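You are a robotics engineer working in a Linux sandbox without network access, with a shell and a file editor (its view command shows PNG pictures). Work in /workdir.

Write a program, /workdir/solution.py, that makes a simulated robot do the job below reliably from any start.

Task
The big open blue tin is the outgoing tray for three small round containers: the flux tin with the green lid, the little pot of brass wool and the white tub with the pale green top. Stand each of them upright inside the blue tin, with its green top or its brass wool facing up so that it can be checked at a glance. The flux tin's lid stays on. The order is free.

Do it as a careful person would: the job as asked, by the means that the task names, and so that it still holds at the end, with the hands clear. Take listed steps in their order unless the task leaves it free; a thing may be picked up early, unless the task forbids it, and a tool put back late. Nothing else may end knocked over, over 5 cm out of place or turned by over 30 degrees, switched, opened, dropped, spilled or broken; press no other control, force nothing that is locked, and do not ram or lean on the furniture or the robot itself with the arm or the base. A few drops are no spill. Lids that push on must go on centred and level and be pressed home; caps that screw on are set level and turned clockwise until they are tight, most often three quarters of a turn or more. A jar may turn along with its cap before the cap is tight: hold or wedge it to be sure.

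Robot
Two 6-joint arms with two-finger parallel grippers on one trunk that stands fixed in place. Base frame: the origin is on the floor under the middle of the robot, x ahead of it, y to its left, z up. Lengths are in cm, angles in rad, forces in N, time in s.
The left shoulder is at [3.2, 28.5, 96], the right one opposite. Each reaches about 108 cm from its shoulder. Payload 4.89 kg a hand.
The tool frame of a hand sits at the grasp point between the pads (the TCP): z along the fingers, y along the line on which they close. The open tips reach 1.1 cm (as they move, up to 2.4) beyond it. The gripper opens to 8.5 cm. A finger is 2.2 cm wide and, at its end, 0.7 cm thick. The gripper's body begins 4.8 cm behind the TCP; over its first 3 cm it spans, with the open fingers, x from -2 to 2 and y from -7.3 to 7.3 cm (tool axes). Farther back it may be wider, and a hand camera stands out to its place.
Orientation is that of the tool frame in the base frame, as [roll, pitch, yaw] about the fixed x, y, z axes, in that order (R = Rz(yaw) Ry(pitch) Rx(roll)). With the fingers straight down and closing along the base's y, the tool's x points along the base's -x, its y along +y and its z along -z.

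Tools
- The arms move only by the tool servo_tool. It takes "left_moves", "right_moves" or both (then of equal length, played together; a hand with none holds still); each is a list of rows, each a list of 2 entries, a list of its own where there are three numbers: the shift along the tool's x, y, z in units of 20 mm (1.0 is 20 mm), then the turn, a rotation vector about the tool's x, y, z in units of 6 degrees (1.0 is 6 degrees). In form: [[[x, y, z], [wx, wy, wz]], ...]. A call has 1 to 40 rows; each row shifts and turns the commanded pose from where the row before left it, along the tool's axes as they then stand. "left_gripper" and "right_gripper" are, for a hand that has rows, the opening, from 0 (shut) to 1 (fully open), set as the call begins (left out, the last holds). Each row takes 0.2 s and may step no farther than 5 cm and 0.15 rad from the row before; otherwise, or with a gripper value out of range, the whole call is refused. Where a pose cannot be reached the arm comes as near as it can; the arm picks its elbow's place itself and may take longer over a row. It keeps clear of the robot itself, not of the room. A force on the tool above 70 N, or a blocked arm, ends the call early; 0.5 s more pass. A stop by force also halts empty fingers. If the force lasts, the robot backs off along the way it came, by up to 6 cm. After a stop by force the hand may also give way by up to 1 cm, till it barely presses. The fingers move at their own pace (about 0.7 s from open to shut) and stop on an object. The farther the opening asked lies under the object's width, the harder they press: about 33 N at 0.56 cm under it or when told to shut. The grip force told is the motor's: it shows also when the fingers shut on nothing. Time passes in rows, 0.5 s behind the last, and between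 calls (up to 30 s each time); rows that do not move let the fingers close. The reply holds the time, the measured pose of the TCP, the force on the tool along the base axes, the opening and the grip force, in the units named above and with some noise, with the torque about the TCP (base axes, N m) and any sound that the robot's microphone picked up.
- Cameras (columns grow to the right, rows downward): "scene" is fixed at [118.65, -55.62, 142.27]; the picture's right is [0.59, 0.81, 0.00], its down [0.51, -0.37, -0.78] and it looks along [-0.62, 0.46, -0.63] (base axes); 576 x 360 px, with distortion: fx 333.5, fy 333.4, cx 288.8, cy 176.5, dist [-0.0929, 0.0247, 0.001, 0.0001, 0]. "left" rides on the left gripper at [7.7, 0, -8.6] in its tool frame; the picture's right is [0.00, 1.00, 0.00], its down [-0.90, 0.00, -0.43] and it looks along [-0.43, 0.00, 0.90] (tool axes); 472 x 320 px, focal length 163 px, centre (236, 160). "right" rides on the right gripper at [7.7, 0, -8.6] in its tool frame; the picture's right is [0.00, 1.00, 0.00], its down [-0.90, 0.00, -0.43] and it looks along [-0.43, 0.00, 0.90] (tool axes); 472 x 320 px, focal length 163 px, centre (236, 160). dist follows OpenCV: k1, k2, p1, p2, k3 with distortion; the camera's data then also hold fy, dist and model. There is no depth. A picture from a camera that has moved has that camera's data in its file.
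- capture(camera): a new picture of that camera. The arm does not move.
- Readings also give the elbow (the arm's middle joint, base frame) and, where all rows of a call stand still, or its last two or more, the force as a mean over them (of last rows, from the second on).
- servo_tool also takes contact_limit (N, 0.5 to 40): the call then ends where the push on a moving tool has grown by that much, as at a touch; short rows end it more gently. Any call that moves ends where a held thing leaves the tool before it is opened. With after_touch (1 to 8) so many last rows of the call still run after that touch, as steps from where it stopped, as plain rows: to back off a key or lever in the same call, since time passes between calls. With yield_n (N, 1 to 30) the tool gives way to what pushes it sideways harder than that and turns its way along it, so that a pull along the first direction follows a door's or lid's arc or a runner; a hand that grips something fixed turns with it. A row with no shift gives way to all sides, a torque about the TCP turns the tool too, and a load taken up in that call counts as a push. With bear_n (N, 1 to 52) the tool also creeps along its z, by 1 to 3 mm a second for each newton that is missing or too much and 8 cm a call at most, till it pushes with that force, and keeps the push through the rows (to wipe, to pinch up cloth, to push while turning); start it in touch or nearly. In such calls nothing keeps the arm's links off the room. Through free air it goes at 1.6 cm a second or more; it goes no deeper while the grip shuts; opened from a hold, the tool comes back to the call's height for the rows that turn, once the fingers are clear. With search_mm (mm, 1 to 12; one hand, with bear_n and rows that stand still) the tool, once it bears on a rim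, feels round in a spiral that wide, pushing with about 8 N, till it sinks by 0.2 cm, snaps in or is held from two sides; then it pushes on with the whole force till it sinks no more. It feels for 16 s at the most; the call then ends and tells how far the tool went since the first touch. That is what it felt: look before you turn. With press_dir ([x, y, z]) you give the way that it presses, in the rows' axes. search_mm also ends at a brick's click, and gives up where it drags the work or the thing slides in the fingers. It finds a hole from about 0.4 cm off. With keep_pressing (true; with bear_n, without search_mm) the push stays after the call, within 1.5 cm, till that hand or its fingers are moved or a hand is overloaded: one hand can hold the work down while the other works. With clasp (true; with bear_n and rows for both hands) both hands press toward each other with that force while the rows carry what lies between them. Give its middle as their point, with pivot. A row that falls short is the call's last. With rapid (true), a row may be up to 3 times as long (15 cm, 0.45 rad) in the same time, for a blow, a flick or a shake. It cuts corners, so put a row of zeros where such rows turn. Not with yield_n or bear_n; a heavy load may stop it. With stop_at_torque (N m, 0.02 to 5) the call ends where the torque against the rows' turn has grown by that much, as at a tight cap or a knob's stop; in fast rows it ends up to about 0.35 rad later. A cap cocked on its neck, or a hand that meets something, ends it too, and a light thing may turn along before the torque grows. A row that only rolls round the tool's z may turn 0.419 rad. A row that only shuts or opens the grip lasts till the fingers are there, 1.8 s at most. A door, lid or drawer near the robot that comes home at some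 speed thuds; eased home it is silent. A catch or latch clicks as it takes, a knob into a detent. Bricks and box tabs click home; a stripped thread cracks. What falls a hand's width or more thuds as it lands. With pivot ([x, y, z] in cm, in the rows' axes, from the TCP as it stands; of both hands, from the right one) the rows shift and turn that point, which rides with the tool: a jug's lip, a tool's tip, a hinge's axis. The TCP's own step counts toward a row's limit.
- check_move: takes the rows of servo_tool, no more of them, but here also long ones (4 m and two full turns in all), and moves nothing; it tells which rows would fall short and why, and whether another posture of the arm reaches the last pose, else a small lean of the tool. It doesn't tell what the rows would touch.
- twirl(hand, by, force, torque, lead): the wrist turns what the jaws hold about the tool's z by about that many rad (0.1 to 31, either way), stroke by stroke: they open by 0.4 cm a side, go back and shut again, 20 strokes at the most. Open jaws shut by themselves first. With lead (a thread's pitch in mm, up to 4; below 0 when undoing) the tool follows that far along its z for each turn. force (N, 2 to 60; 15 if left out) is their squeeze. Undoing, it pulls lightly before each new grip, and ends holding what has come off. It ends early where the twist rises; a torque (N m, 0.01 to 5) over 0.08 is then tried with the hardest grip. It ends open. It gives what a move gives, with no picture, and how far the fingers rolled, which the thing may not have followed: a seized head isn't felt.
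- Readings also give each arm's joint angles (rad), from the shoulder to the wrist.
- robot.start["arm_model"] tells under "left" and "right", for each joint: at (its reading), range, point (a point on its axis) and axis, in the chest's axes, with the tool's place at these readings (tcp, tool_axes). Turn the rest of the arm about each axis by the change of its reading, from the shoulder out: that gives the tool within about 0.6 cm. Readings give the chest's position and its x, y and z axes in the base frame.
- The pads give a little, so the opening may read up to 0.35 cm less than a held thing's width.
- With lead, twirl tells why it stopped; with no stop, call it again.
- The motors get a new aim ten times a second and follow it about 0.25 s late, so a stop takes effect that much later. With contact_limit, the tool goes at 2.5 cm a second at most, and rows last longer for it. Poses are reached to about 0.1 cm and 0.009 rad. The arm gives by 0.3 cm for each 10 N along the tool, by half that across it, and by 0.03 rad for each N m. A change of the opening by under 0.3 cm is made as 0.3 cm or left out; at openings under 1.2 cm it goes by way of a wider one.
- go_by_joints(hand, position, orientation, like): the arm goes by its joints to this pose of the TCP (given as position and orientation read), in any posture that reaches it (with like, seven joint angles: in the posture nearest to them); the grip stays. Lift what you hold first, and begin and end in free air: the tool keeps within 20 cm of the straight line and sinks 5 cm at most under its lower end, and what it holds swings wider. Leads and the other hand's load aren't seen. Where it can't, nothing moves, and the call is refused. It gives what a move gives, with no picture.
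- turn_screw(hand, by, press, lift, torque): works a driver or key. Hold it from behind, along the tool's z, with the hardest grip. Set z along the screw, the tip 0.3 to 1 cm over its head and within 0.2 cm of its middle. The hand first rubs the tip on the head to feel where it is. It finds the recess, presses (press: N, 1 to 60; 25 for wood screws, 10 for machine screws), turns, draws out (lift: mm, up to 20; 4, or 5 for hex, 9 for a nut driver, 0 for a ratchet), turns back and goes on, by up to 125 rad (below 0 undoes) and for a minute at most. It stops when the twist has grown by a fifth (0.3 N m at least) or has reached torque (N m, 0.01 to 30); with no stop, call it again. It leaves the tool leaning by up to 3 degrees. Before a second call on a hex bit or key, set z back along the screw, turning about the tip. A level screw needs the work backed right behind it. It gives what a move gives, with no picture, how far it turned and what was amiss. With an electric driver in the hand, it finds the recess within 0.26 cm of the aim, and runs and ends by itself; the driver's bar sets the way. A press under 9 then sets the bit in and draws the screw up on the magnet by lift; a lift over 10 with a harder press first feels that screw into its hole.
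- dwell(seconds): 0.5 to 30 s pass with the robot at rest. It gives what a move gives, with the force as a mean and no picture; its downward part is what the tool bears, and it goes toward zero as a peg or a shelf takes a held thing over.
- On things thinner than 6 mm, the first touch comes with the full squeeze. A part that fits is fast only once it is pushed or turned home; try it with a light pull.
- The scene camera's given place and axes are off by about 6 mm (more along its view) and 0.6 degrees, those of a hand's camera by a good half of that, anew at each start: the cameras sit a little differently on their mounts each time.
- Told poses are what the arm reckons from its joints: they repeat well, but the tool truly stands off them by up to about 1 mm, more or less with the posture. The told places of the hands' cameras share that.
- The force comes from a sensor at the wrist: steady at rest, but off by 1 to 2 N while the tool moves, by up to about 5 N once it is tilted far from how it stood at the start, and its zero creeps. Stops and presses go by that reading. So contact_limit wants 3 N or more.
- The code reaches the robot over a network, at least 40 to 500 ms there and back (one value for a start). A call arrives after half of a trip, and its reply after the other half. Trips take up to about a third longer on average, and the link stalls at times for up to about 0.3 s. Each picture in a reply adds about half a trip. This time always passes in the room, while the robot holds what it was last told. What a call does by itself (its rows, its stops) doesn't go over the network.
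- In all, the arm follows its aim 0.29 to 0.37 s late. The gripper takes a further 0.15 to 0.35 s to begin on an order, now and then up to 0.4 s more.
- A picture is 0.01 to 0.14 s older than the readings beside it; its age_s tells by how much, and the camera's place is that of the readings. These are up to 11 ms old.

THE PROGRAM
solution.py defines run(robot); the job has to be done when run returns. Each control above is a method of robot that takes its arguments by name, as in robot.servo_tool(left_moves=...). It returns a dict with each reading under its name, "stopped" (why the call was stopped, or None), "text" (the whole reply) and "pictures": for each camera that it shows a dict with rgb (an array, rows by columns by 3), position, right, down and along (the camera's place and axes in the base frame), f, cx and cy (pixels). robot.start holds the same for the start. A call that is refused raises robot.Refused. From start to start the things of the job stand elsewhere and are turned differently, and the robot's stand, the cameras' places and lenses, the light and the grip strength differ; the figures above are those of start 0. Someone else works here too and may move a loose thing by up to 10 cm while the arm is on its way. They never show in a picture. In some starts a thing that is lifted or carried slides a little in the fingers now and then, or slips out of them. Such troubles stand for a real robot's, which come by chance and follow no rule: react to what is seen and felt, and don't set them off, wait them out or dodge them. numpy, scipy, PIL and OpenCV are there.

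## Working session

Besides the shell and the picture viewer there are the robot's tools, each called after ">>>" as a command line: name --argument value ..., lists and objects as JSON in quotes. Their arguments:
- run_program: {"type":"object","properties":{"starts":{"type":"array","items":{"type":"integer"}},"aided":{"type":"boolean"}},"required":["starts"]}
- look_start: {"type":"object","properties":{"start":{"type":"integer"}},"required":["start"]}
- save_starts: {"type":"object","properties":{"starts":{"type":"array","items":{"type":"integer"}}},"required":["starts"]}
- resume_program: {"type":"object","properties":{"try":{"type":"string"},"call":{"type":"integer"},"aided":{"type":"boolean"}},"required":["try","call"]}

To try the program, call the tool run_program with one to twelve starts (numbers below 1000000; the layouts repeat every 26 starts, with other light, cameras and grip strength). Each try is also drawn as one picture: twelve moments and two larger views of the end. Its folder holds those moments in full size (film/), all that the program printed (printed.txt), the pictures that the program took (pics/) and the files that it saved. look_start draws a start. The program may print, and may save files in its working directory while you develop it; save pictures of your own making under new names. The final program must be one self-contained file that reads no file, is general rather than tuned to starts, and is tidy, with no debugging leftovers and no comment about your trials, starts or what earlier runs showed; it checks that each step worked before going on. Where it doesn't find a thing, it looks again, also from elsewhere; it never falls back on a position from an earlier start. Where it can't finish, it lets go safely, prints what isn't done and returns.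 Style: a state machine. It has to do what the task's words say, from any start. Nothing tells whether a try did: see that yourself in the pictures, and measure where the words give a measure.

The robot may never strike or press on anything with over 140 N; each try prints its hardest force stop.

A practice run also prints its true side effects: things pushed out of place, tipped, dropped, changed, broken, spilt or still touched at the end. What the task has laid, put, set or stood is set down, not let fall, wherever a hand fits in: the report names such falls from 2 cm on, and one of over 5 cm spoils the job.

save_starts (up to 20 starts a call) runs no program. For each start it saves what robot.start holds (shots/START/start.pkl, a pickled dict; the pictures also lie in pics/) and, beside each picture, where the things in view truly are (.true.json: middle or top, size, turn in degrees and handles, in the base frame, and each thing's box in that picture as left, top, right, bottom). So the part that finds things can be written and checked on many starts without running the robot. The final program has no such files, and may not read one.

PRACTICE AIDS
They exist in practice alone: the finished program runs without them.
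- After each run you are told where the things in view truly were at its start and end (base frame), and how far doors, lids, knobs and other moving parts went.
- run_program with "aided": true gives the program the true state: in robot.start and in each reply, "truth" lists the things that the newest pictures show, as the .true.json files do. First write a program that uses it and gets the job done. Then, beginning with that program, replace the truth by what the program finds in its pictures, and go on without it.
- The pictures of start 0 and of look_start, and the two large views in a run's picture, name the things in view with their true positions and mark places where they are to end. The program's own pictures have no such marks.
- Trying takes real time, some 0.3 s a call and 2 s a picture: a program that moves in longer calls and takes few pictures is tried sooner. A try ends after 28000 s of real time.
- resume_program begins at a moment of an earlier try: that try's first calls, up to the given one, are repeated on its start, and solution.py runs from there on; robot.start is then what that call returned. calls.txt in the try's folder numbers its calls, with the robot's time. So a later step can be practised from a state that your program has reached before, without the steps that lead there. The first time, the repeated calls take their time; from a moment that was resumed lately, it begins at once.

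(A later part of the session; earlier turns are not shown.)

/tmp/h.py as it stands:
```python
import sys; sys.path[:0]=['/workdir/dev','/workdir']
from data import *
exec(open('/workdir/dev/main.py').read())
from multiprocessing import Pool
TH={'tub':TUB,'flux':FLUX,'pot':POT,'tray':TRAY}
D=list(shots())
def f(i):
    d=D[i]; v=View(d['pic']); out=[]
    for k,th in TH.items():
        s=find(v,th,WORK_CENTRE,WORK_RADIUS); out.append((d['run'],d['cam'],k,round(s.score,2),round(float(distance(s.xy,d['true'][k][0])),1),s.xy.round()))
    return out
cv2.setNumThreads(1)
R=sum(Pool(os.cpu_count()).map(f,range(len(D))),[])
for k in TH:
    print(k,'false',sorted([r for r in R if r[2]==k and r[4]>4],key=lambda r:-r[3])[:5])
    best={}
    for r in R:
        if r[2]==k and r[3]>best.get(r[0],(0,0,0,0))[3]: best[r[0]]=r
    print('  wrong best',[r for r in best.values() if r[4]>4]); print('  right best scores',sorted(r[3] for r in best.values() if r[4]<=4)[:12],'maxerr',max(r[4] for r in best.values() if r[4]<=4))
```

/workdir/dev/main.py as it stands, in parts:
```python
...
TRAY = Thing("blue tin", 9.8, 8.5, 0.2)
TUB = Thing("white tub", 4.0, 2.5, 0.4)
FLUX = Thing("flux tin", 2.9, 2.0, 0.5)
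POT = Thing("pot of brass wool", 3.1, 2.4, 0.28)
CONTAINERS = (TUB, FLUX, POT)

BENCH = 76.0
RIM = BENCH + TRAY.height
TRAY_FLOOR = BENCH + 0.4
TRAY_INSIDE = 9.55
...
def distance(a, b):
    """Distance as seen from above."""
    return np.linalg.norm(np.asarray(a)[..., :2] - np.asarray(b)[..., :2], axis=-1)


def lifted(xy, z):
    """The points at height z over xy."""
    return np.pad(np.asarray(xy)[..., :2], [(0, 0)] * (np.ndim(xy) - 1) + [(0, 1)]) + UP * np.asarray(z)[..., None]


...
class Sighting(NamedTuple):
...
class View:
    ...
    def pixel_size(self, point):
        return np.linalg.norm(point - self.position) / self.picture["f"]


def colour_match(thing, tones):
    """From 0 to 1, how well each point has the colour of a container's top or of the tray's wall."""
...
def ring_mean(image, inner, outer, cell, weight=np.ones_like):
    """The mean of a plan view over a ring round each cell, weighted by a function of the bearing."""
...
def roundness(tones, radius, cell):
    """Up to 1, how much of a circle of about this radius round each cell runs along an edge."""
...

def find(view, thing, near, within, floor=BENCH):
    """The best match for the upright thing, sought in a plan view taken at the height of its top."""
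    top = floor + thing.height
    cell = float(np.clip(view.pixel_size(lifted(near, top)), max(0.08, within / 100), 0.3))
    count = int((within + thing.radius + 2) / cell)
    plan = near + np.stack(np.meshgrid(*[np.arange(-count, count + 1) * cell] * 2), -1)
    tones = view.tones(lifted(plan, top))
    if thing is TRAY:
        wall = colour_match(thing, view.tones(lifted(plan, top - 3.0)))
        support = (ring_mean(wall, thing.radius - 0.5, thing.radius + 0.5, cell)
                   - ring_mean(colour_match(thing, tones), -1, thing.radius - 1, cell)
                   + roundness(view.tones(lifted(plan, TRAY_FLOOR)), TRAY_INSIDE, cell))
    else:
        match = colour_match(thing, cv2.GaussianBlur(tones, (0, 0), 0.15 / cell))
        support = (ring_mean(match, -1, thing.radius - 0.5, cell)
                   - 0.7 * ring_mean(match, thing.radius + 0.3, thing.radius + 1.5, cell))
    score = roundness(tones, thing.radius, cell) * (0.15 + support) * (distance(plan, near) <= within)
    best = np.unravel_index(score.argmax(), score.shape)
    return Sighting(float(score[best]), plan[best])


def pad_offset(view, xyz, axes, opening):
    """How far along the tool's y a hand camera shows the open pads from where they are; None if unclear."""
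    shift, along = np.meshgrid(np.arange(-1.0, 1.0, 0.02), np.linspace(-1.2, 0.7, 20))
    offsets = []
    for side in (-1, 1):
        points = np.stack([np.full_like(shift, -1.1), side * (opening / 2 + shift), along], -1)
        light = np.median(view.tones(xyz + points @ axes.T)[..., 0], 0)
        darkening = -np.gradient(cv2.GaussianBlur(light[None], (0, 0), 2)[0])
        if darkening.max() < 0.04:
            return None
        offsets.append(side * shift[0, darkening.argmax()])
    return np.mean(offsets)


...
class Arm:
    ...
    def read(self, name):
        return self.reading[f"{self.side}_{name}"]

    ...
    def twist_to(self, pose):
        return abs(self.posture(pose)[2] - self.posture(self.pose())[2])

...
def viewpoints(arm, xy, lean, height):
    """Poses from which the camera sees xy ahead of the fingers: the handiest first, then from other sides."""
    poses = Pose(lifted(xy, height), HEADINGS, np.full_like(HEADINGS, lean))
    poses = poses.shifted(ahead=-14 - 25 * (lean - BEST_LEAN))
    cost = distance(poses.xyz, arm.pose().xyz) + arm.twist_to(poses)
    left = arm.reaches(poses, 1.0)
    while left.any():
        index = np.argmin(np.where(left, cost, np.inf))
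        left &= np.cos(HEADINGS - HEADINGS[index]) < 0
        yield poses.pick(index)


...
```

View /workdir/runs/006_start21/film.png

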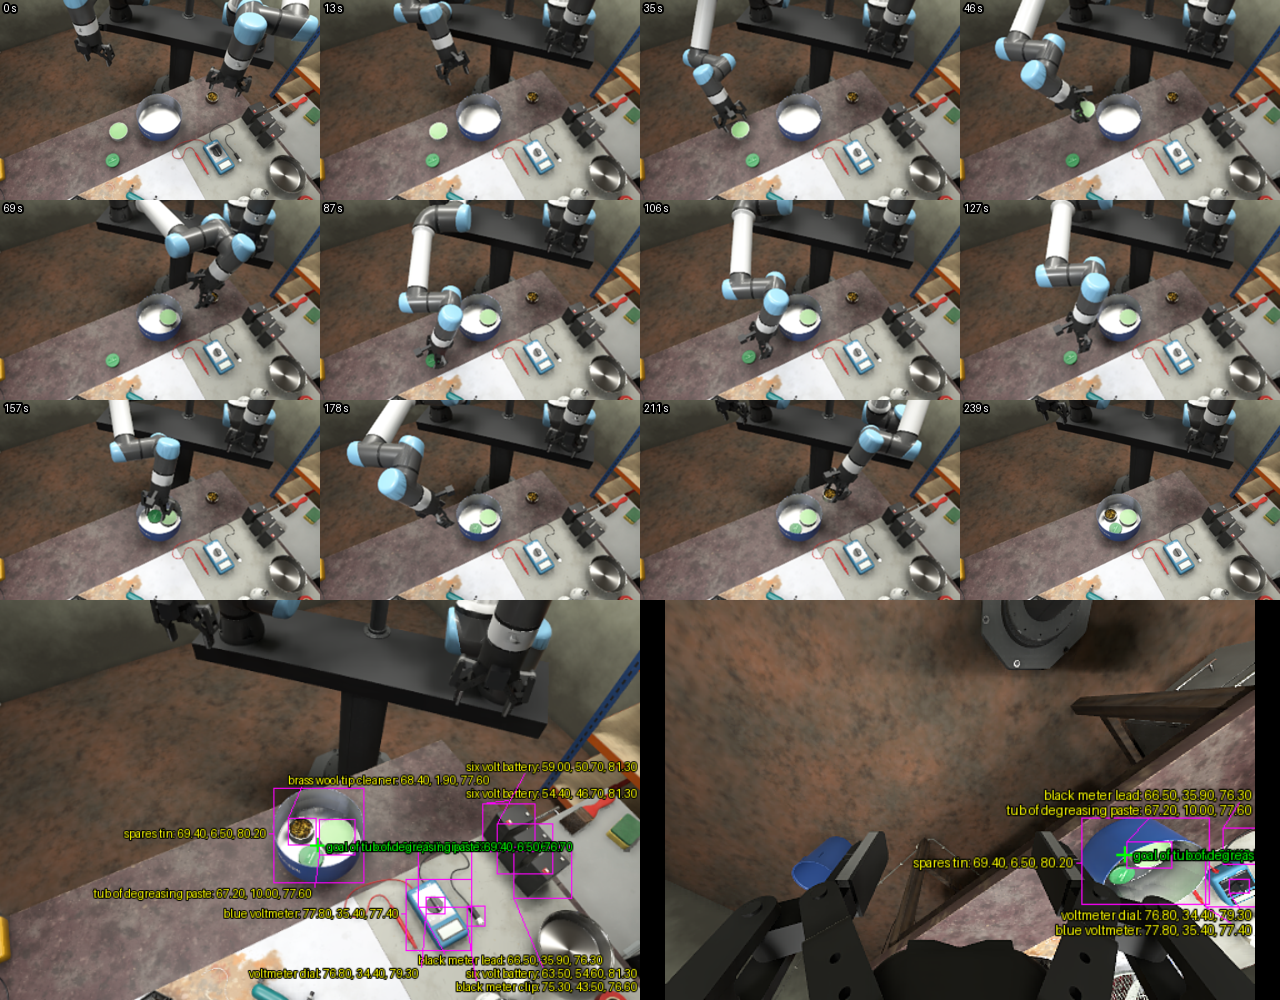

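```bash
cd /workdir && cut -c1-190 runs/006_start21/trace.txt | head -150
```

```text
SURVEY -
   left n=7 t=2.2 [ 45.01  32.   105.98] h-180 l-0 slack 37.6 F [0.3, 0.3, 0.0] w 8.51 gf 0.0 
   pic 0 left
   right n=9 t=5.2 [ 45.01 -32.01 105.96] h180 l-0 slack 37.6 F [0.3, -0.1, -0.2] w 8.51 gf 0.1 
   pic 1 right
   pic 2 scene
     find tray within 60 score 0.94 ok [68.5  6.4] err [-0.9 -0.1] z 76.0 tilt 0
     find tray within 60 score 0.88 ok [69.4  6.7] err [0.  0.2] z 76.0 tilt 0
     find tray within 60 score 0.80 ok [69.4  6.7] err [0.  0.2] z 76.0 tilt 0
     find tray within 60 score 0.37 ok [69.1  7. ] err [-0.3  0.5] z 76.0 tilt 0
     find tray within 60 score 0.49 ok [69.4  6.7] err [0.  0.2] z 76.0 tilt 0
     find tray within 60 score 0.92 ok [68.5  6.4] err [-0.9 -0.1] z 76.0 tilt 0
     find tub within 60 score 1.08 ok [79.9 -8.9] err [-0.8 -0.2] z 76.0 tilt 0
     find tub within 60 score 1.01 ok [80.8 -8.6] err [0.1 0.1] z 76.0 tilt 0
     find tub within 60 score 0.58 ok [81.1 -9.2] err [ 0.4 -0.5] z 76.0 tilt 0
     find tub within 60 score 0.25 NO [80.2 -9.5] err [-0.5 -0.8] z 76.0 tilt 0
     find tub within 60 score 0.47 ok [92.8 -5.9] err [12.1  2.8] z 76.0 tilt 0
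     find tub within 60 score 1.07 ok [79.9 -8.9] err [-0.8 -0.2] z 76.0 tilt 0
     find flux within 60 score 1.09 ok [92.8 -5.6] err [-0.5  0. ] z 76.0 tilt 0
     find flux within 60 score 0.99 ok [93.1 -5.6] err [-0.2  0. ] z 76.0 tilt 0
     find flux within 60 score 0.65 ok [92.2 -5.6] err [-1.1  0. ] z 76.0 tilt 0
     find flux within 60 score 0.57 ok [ 81.4 -11. ] err [-11.9  -5.4] z 76.0 tilt 0
     find flux within 60 score 0.82 ok [93.4 -5.6] err [0.1 0. ] z 76.0 tilt 0
     find flux within 60 score 1.09 ok [92.8 -5.6] err [-0.5  0. ] z 76.0 tilt 0
     find pot within 60 score 0.72 ok [48.1 27.1] err [-1.2  0. ] z 76.0 tilt 0
     find pot within 60 score 0.17 NO [113.2 -46.4] err [ 63.9 -73.5] z 76.0 tilt 0
     find pot within 60 score 0.65 ok [49.3 27.1] err [0. 0.] z 76.0 tilt 0
     find pot within 60 score 0.73 ok [49.3 27.1] err [0. 0.] z 76.0 tilt 0
     find pot within 60 score 0.17 NO [29.5 -9.5] err [-19.8 -36.6] z 76.0 tilt 0
     find pot within 60 score 0.75 ok [48.1 27.1] err [-1.2  0. ] z 76.0 tilt 0
INSPECT -
   right n=17 t=13.2 [61.45 -5.67 94.45] h60 l25 slack 32.4 F [0.4, 0.1, -0.2] w 8.51 gf 0.1 
   pic 3 right
     find tray within 12 score 0.52 ok [69.51  6.83] err [0.11 0.33] z 76.0 tilt 0
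CHOOSE -
   grasp tub right [60. 25.] (4.0, 8.5, 76.0)
HOVER tub
   right n=7 t=16.0 [ 77.83 -12.51  90.57] h60 l25 slack 21.1 F [0.1, 0.0, -0.5] w 8.51 gf 0.1 
   right n=2 t=17.2 [ 77.82 -12.53  90.57] h60 l25 slack 21.2 F [-0.1, 0.0, -0.2] w 8.51 gf 0.0 
   pic 4 right
     find tub within 12 score 1.09 ok [80.75 -8.47] err [0.05 0.23] z 76.0 tilt 0
     find flux within 12 score 1.10 ok [93.3  -5.43] err [0.   0.17] z 76.0 tilt 0
DESCEND tub
   right n=18 t=22.1 [ 78.75 -12.12  82.01] h60 l25 slack 21.5 F [0.2, 0.1, -0.3] w 8.51 gf 0.0 
   pic 5 right
     find tub within 12 score 0.63 ok [ 82.91 -16.51] err [0.11 0.09] z 76.0 tilt 0
   right n=6 t=24.6 [ 78.73 -12.12  90.45] h60 l25 slack 20.2 F [0.3, -0.1, -0.8] w 8.51 gf 0.1 
CHOOSE tub
   grasp tub right [60. 25.] (4.0, 8.5, 76.0)
HOVER tub
   right n=3 t=26.1 [ 80.9  -20.04  90.49] h60 l25 slack 20.0 F [0.2, -0.3, -0.4] w 8.51 gf 0.1 
   right n=2 t=27.4 [ 80.89 -20.04  90.48] h60 l25 slack 20.1 F [0.2, 0.0, -0.5] w 8.51 gf 0.0 
   pic 6 right
     find tub within 12 score 1.06 ok [ 82.91 -16.37] err [0.11 0.23] z 76.0 tilt 0
     find flux within 12 score 1.11 ok [93.3  -5.61] err [ 0.   -0.01] z 76.0 tilt 0
DESCEND tub
   right n=17 t=32.1 [ 80.85 -20.07  82.07] h60 l25 slack 21.6 F [0.2, 0.1, -0.6] w 8.51 gf 0.0 
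   pic 7 right
     find tub within 12 score 1.02 ok [ 82.91 -16.37] err [0.11 0.23] z 76.0 tilt 0
   right n=9 t=35.1 [ 80.84 -19.99  78.05] h60 l25 slack 21.6 F [0.6, -0.3, -0.2] w 8.51 gf 0.1 
   pic 8 right
     find tub within 12 score 0.95 ok [ 82.91 -16.37] err [0.11 0.23] z 76.0 tilt 0
GRIP tub
   right n=1 t=36.6 [ 80.83 -19.89  78.05] h60 l25 slack 21.7 F [0.2, -0.5, -0.5] w 8.51 gf 0.1 
   right n=8 t=39.1 [ 82.85 -16.48  78.01] h60 l25 slack 18.9 F [0.4, -0.7, -0.6] w 8.51 gf 0.0 
   right n=2 t=40.7 [ 82.84 -16.49  78.03] h60 l25 slack 18.9 F [0.0, -0.7, -0.5] w 7.96 gf 31.6 
   pic 9 right
     find tub within 3 score 1.02 ok [ 82.83 -16.37] err [0.03 0.23] z 76.0 tilt 0
LIFT tub
   right n=9 t=43.8 [ 82.82 -16.63  90.49] h60 l25 slack 17.6 F [-0.3, 0.1, -1.9] w 7.96 gf 32.3 
CARRY tub
   right n=9 t=46.4 [76.46 -5.19 91.53] h120 l25 slack 9.6 F [0.1, -0.7, -1.5] w 7.96 gf 31.4 
   pic 10 right
     find tray within 12 score 0.40 ok [69.39  6.71] err [-0.01  0.21] z 76.0 tilt 0
   right n=6 t=49.1 [67.1  10.03 90.44] h125 l25 slack 10.8 F [0.1, -0.2, -1.9] w 7.96 gf 31.9 
LOWER tub
   right n=22 t=54.4 [67.12  9.94 79.58] h125 l25 slack 12.5 F [0.1, 0.0, -1.3] w 7.96 gf 31.6 
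   right n=20 t=58.2 [67.16 10.06 78.42] h125 l25 slack 12.5 F [0.4, -0.6, -0.3] w 7.96 gf 31.4 stopped in row 16 (right hand): the force on the tool changed by as much as was asked; the com
RELEASE tub
   right n=2 t=59.7 [67.16 10.07 78.42] h125 l25 slack 12.5 F [0.0, -0.5, -0.4] w 8.51 gf 0.2 
   right n=9 t=62.4 [67.08  9.98 90.57] h125 l25 slack 10.7 F [0.1, -0.6, -0.5] w 8.51 gf 0.0 
   right n=2 t=63.6 [67.09  9.99 90.55] h125 l25 slack 10.7 F [0.1, -0.7, -0.7] w 8.51 gf 0.1 
INSPECT tub
   right n=23 t=69.2 [63.49 19.35 94.51] h-65 l25 slack 1.1 F [-0.6, 0.0, 0.0] w 8.51 gf 0.1 
   pic 11 right
     find tray within 12 score 0.43 ok [69.53  6.27] err [ 0.13 -0.23] z 76.0 tilt 0
     find tub within 6 score 1.07 ok [67.23  9.81] err [ 0.03 -0.19] z 76.3 tilt 0
CHOOSE tub
   grasp flux right [320.  25.] (4.0, 8.5, 76.0)
HOVER flux
   right n=12 t=73.0 [89.76 -2.69 90.46] h-40 l25 slack 2.5 F [-0.5, 0.1, -0.5] w 8.51 gf 0.0 
   right n=2 t=74.3 [89.74 -2.66 90.45] h-40 l25 slack 2.5 F [-0.4, 0.1, -0.1] w 8.51 gf 0.0 
   pic 12 right
     find flux within 12 score 1.10 ok [93.3  -5.61] err [ 0.   -0.01] z 76.0 tilt 0
DESCEND flux
   right n=16 t=78.8 [89.76 -2.63 82.55] h-40 l25 slack 3.5 F [-0.3, -0.3, 0.2] w 8.51 gf 0.0 
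   pic 13 right
     find flux within 12 score 1.09 ok [93.42 -5.73] err [ 0.12 -0.13] z 76.0 tilt 0
   right n=8 t=81.6 [89.89 -2.71 78.52] h-40 l25 slack 3.7 F [-0.2, 0.0, -0.1] w 8.51 gf 0.0 
   pic 14 right
     find flux within 12 score 1.04 ok [93.42 -5.73] err [ 0.12 -0.13] z 76.0 tilt 0
GRIP flux
   right n=1 t=83.1 [89.9  -2.81 78.59] h-40 l25 slack 3.7 F [-0.4, 0.2, -0.1] w 8.51 gf 0.1 
   right n=8 t=85.5 [92.95 -5.3  78.59] h-40 l25 slack 2.1 F [-0.2, -0.3, -0.4] w 8.51 gf 0.1 
   right n=2 t=87.4 [92.94 -5.3  78.62] h-40 l25 slack 2.2 F [-0.8, -0.2, 0.2] w 5.85 gf 32.9 
   pic 15 right
     find flux within 3 score 1.00 ok [93.42 -5.73] err [ 0.12 -0.13] z 76.0 tilt 0
LIFT flux
   right n=8 t=89.5 [92.95 -5.28 86.11] h-40 l25 slack 1.6 F [-0.3, 0.1, -0.7] w 4.85 gf 0.0 stopped in row 6 (right hand): the held thing left the tool; the commanded pose is now the measur
RECOVER flux
   right n=2 t=91.2 [92.96 -5.28 86.12] h-40 l25 slack 1.6 F [-0.5, -0.1, -0.8] w 3.85 gf 0.0 
   right n=2 t=93.0 [92.96 -5.28 86.11] h-40 l25 slack 1.6 F [-0.5, 0.3, -0.6] w 6.73 gf 0.0 
   right n=3 t=94.5 [92.97 -5.25 90.48] h-40 l25 slack 0.9 F [0.0, 0.2, -0.6] w 6.73 gf 0.0 
   right n=2 t=96.2 [92.97 -5.25 90.48] h-40 l25 slack 0.9 F [0.0, 0.2, -0.5] w 8.51 gf 0.0 
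SEARCH flux
   right n=5 t=98.0 [82.2   3.68 94.49] h-40 l25 slack 4.2 F [0.0, 0.4, -0.3] w 8.51 gf 0.1 
   pic 16 right
     find flux within 20 score 1.08 ok [92.56 -7.68] err [0.06 0.02] z 76.0 tilt 0
CHOOSE flux
   grasp flux right [320.  25.] (4.0, 8.5, 76.0)
HOVER flux
   right n=4 t=100.2 [89.07 -4.7  90.58] h-40 l25 slack 4.1 F [-0.5, -0.1, -0.1] w 8.51 gf 0.0 
   right n=2 t=101.5 [89.07 -4.69 90.6 ] h-40 l25 slack 4.2 F [-0.6, 0.1, -0.1] w 8.51 gf 0.1 
   pic 17 right
     find flux within 12 score 1.10 ok [92.56 -7.68] err [0.06 0.02] z 76.0 tilt 0
DESCEND flux
   right n=17 t=106.1 [89.08 -4.72 82.52] h-40 l25 slack 5.1 F [0.3, -0.4, 0.2] w 8.51 gf 0.1 
   pic 18 right
     find flux within 12 score 1.10 ok [92.56 -7.8 ] err [ 0.06 -0.1 ] z 76.0 tilt 0
   right n=8 t=108.9 [89.02 -4.84 78.57] h-40 l25 slack 5.5 F [-0.2, -0.1, -0.3] w 8.51 gf 0.1 
   pic 19 right
     find flux within 12 score 1.02 ok [92.68 -7.8 ] err [ 0.18 -0.1 ] z 76.0 tilt 0
GRIP flux
   right n=1 t=110.4 [89.16 -4.9  78.6 ] h-40 l25 slack 5.3 F [0.1, -0.1, -0.2] w 8.51 gf 0.2 
   right n=8 t=112.8 [92.26 -7.4  78.61] h-40 l25 slack 3.8 F [-0.4, 0.3, -0.2] w 8.51 gf 0.0 
   right n=2 t=114.7 [92.25 -7.4  78.62] h-40 l25 slack 3.9 F [-0.2, 0.5, 0.7] w 5.85 gf 32.0 
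   pic 20 right
     find flux within 3 score 1.01 ok [92.68 -7.72] err [ 0.08 -0.02] z 76.0 tilt 0
LIFT flux
   right n=8 t=117.4 [92.25 -7.38 90.36] h-40 l25 slack 2.7 F [0.1, -0.2, -0.4] w 4.85 gf 0.1 stopped in row 8 (right hand): the held thing left the tool; the commanded pose is now the measu
RECOVER flux
   right n=2 t=119.0 [92.24 -7.39 90.39] h-40 l25 slack 2.7 F [0.1, -0.3, -0.5] w 3.85 gf 0.0 
   right n=2 t=120.9 [92.24 -7.39 90.39] h-40 l25 slack 2.7 F [-0.2, -0.1, -0.2] w 6.73 gf 0.0 
   right n=2 t=122.6 [92.24 -7.39 90.39] h-40 l25 slack 2.7 F [-0.1, -0.3, -0.5] w 8.51 gf 0.1 
SEARCH flux
   right n=5 t=124.4 [81.49  1.58 94.43] h-40 l25 slack 6.1 F [0.2, -0.1, -0.2] w 8.51 gf 0.1 
   pic 21 right
     find flux within 20 score 0.76 ok [92.64 -6.99] err [0.04 0.01] z 76.0 tilt 0
CHOOSE flux
   grasp flux right [320.  25.] (4.0, 8.5, 76.0)
```

```bash
cd /workdir && python3 - <<'E'
s=open('dev/main.py').read()
a=s.index('def find(view'); b=s.index('def pad_offset')
s=s[:a]+'''def likeness(view, thing, plan, floor, cell):
    """For each place of a plan grid, how much the view looks as if the thing stood upright there."""
    top = floor + thing.height
    tones = view.tones(lifted(plan, top))
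    if thing is TRAY:
        wall = colour_match(thing, view.tones(lifted(plan, top - 3.0)))
        support = (ring_mean(wall, thing.radius - 0.5, thing.radius + 0.5, cell)
                   - ring_mean(colour_match(thing, tones), -1, thing.radius - 1, cell)
                   + roundness(view.tones(lifted(plan, TRAY_FLOOR)), TRAY_INSIDE, cell))
    else:
        match = colour_match(thing, cv2.GaussianBlur(tones, (0, 0), 0.15 / cell))
        support = (ring_mean(match, -1, thing.radius - 0.5, cell)
                   - 0.7 * ring_mean(match, thing.radius + 0.3, thing.radius + 1.5, cell))
    return roundness(tones, thing.radius, cell) * (0.15 + support)


def find(view, thing, near, within, floor=BENCH):
    """The best match for the thing round a place, other than where its lookalike matches better."""
    cell = float(np.clip(view.pixel_size(lifted(near, floor + thing.height)), max(0.08, within / 100), 0.3))
    count = int((within + thing.radius + 3) / cell)
    plan = near + np.stack(np.meshgrid(*[np.arange(-count, count + 1) * cell] * 2), -1)
    score = likeness(view, thing, plan, floor, cell) * (distance(plan, near) <= within)
    if thing in LOOKALIKE:
        rival = likeness(view, LOOKALIKE[thing], plan, floor, cell)
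        score *= score > cv2.dilate(rival, np.ones((int(6 / cell),) * 2))
    best = np.unravel_index(score.argmax(), score.shape)
    return Sighting(float(score[best]), plan[best])


'''+s[b:]
s=s.replace("CONTAINERS = (TUB, FLUX, POT)\n","CONTAINERS = (TUB, FLUX, POT)\nLOOKALIKE = {TUB: FLUX, FLUX: TUB}\n")
s=s.replace("+ arm.twist_to(poses)\n","+ 4 * arm.twist_to(poses)\n")
open('dev/main.py','w').write(s)
E
cat dev/main.py dev/spy.py > solution.py; time python3 /tmp/h.py
```

```text
tub false [('s3', 'right', 'tub', 0.4, 4.6, array([ 95., -22.])), ('s31', 'right', 'tub', 0.27, 24.8, array([103., -14.])), ('s18', 'right', 'tub', 0.23, 18.0, array([99., -9.])), ('s11', 'right', 'tub', 0.17, 25.8, array([129., -17.])), ('s11', 'left', 'tub', 0.13, 30.3, array([ 80., -33.]))]
  wrong best []
  right best scores [0.59, 0.89, 1.0, 1.03, 1.03, 1.04, 1.05, 1.05, 1.06, 1.06, 1.06, 1.06] maxerr 2.5
flux false [('s18', 'scene', 'flux', 1.09, 5.6, array([90., -9.])), ('s25', 'left', 'flux', 0.33, 17.2, array([100.,   5.])), ('s27', 'left', 'flux', 0.31, 17.3, array([98., -1.])), ('s14', 'left', 'flux', 0.3, 17.9, array([ 98., -32.])), ('s22', 'left', 'flux', 0.28, 16.4, array([95.,  1.]))]
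  wrong best [('s18', 'scene', 'flux', 1.09, 5.6, array([90., -9.]))]
  right best scores [0.72, 0.97, 0.98, 1.01, 1.02, 1.02, 1.03, 1.04, 1.04, 1.04, 1.04, 1.05] maxerr 2.5
pot false [('s1', 'scene', 'pot', 0.73, 4.5, array([42.,  4.])), ('s15', 'right', 'pot', 0.18, 83.5, array([109., -50.])), ('s21', 'right', 'pot', 0.17, 97.4, array([113., -46.])), ('s36', 'left', 'pot', 0.16, 95.3, array([105., -52.])), ('s6', 'right', 'pot', 0.15, 92.1, array([105., -54.]))]
  wrong best [('s1', 'scene', 'pot', 0.73, 4.5, array([42.,  4.]))]
  right best scores [0.59, 0.63, 0.63, 0.65, 0.66, 0.66, 0.66, 0.67, 0.68, 0.68, 0.68, 0.69] maxerr 2.8
tray false []
  wrong best []
  right best scores [0.83, 0.83, 0.83, 0.84, 0.85, 0.86, 0.87, 0.87, 0.87, 0.87, 0.88, 0.88] maxerr 3.0
real	0m34.154s
user	1m0.252s
sys	0m6.965s
```

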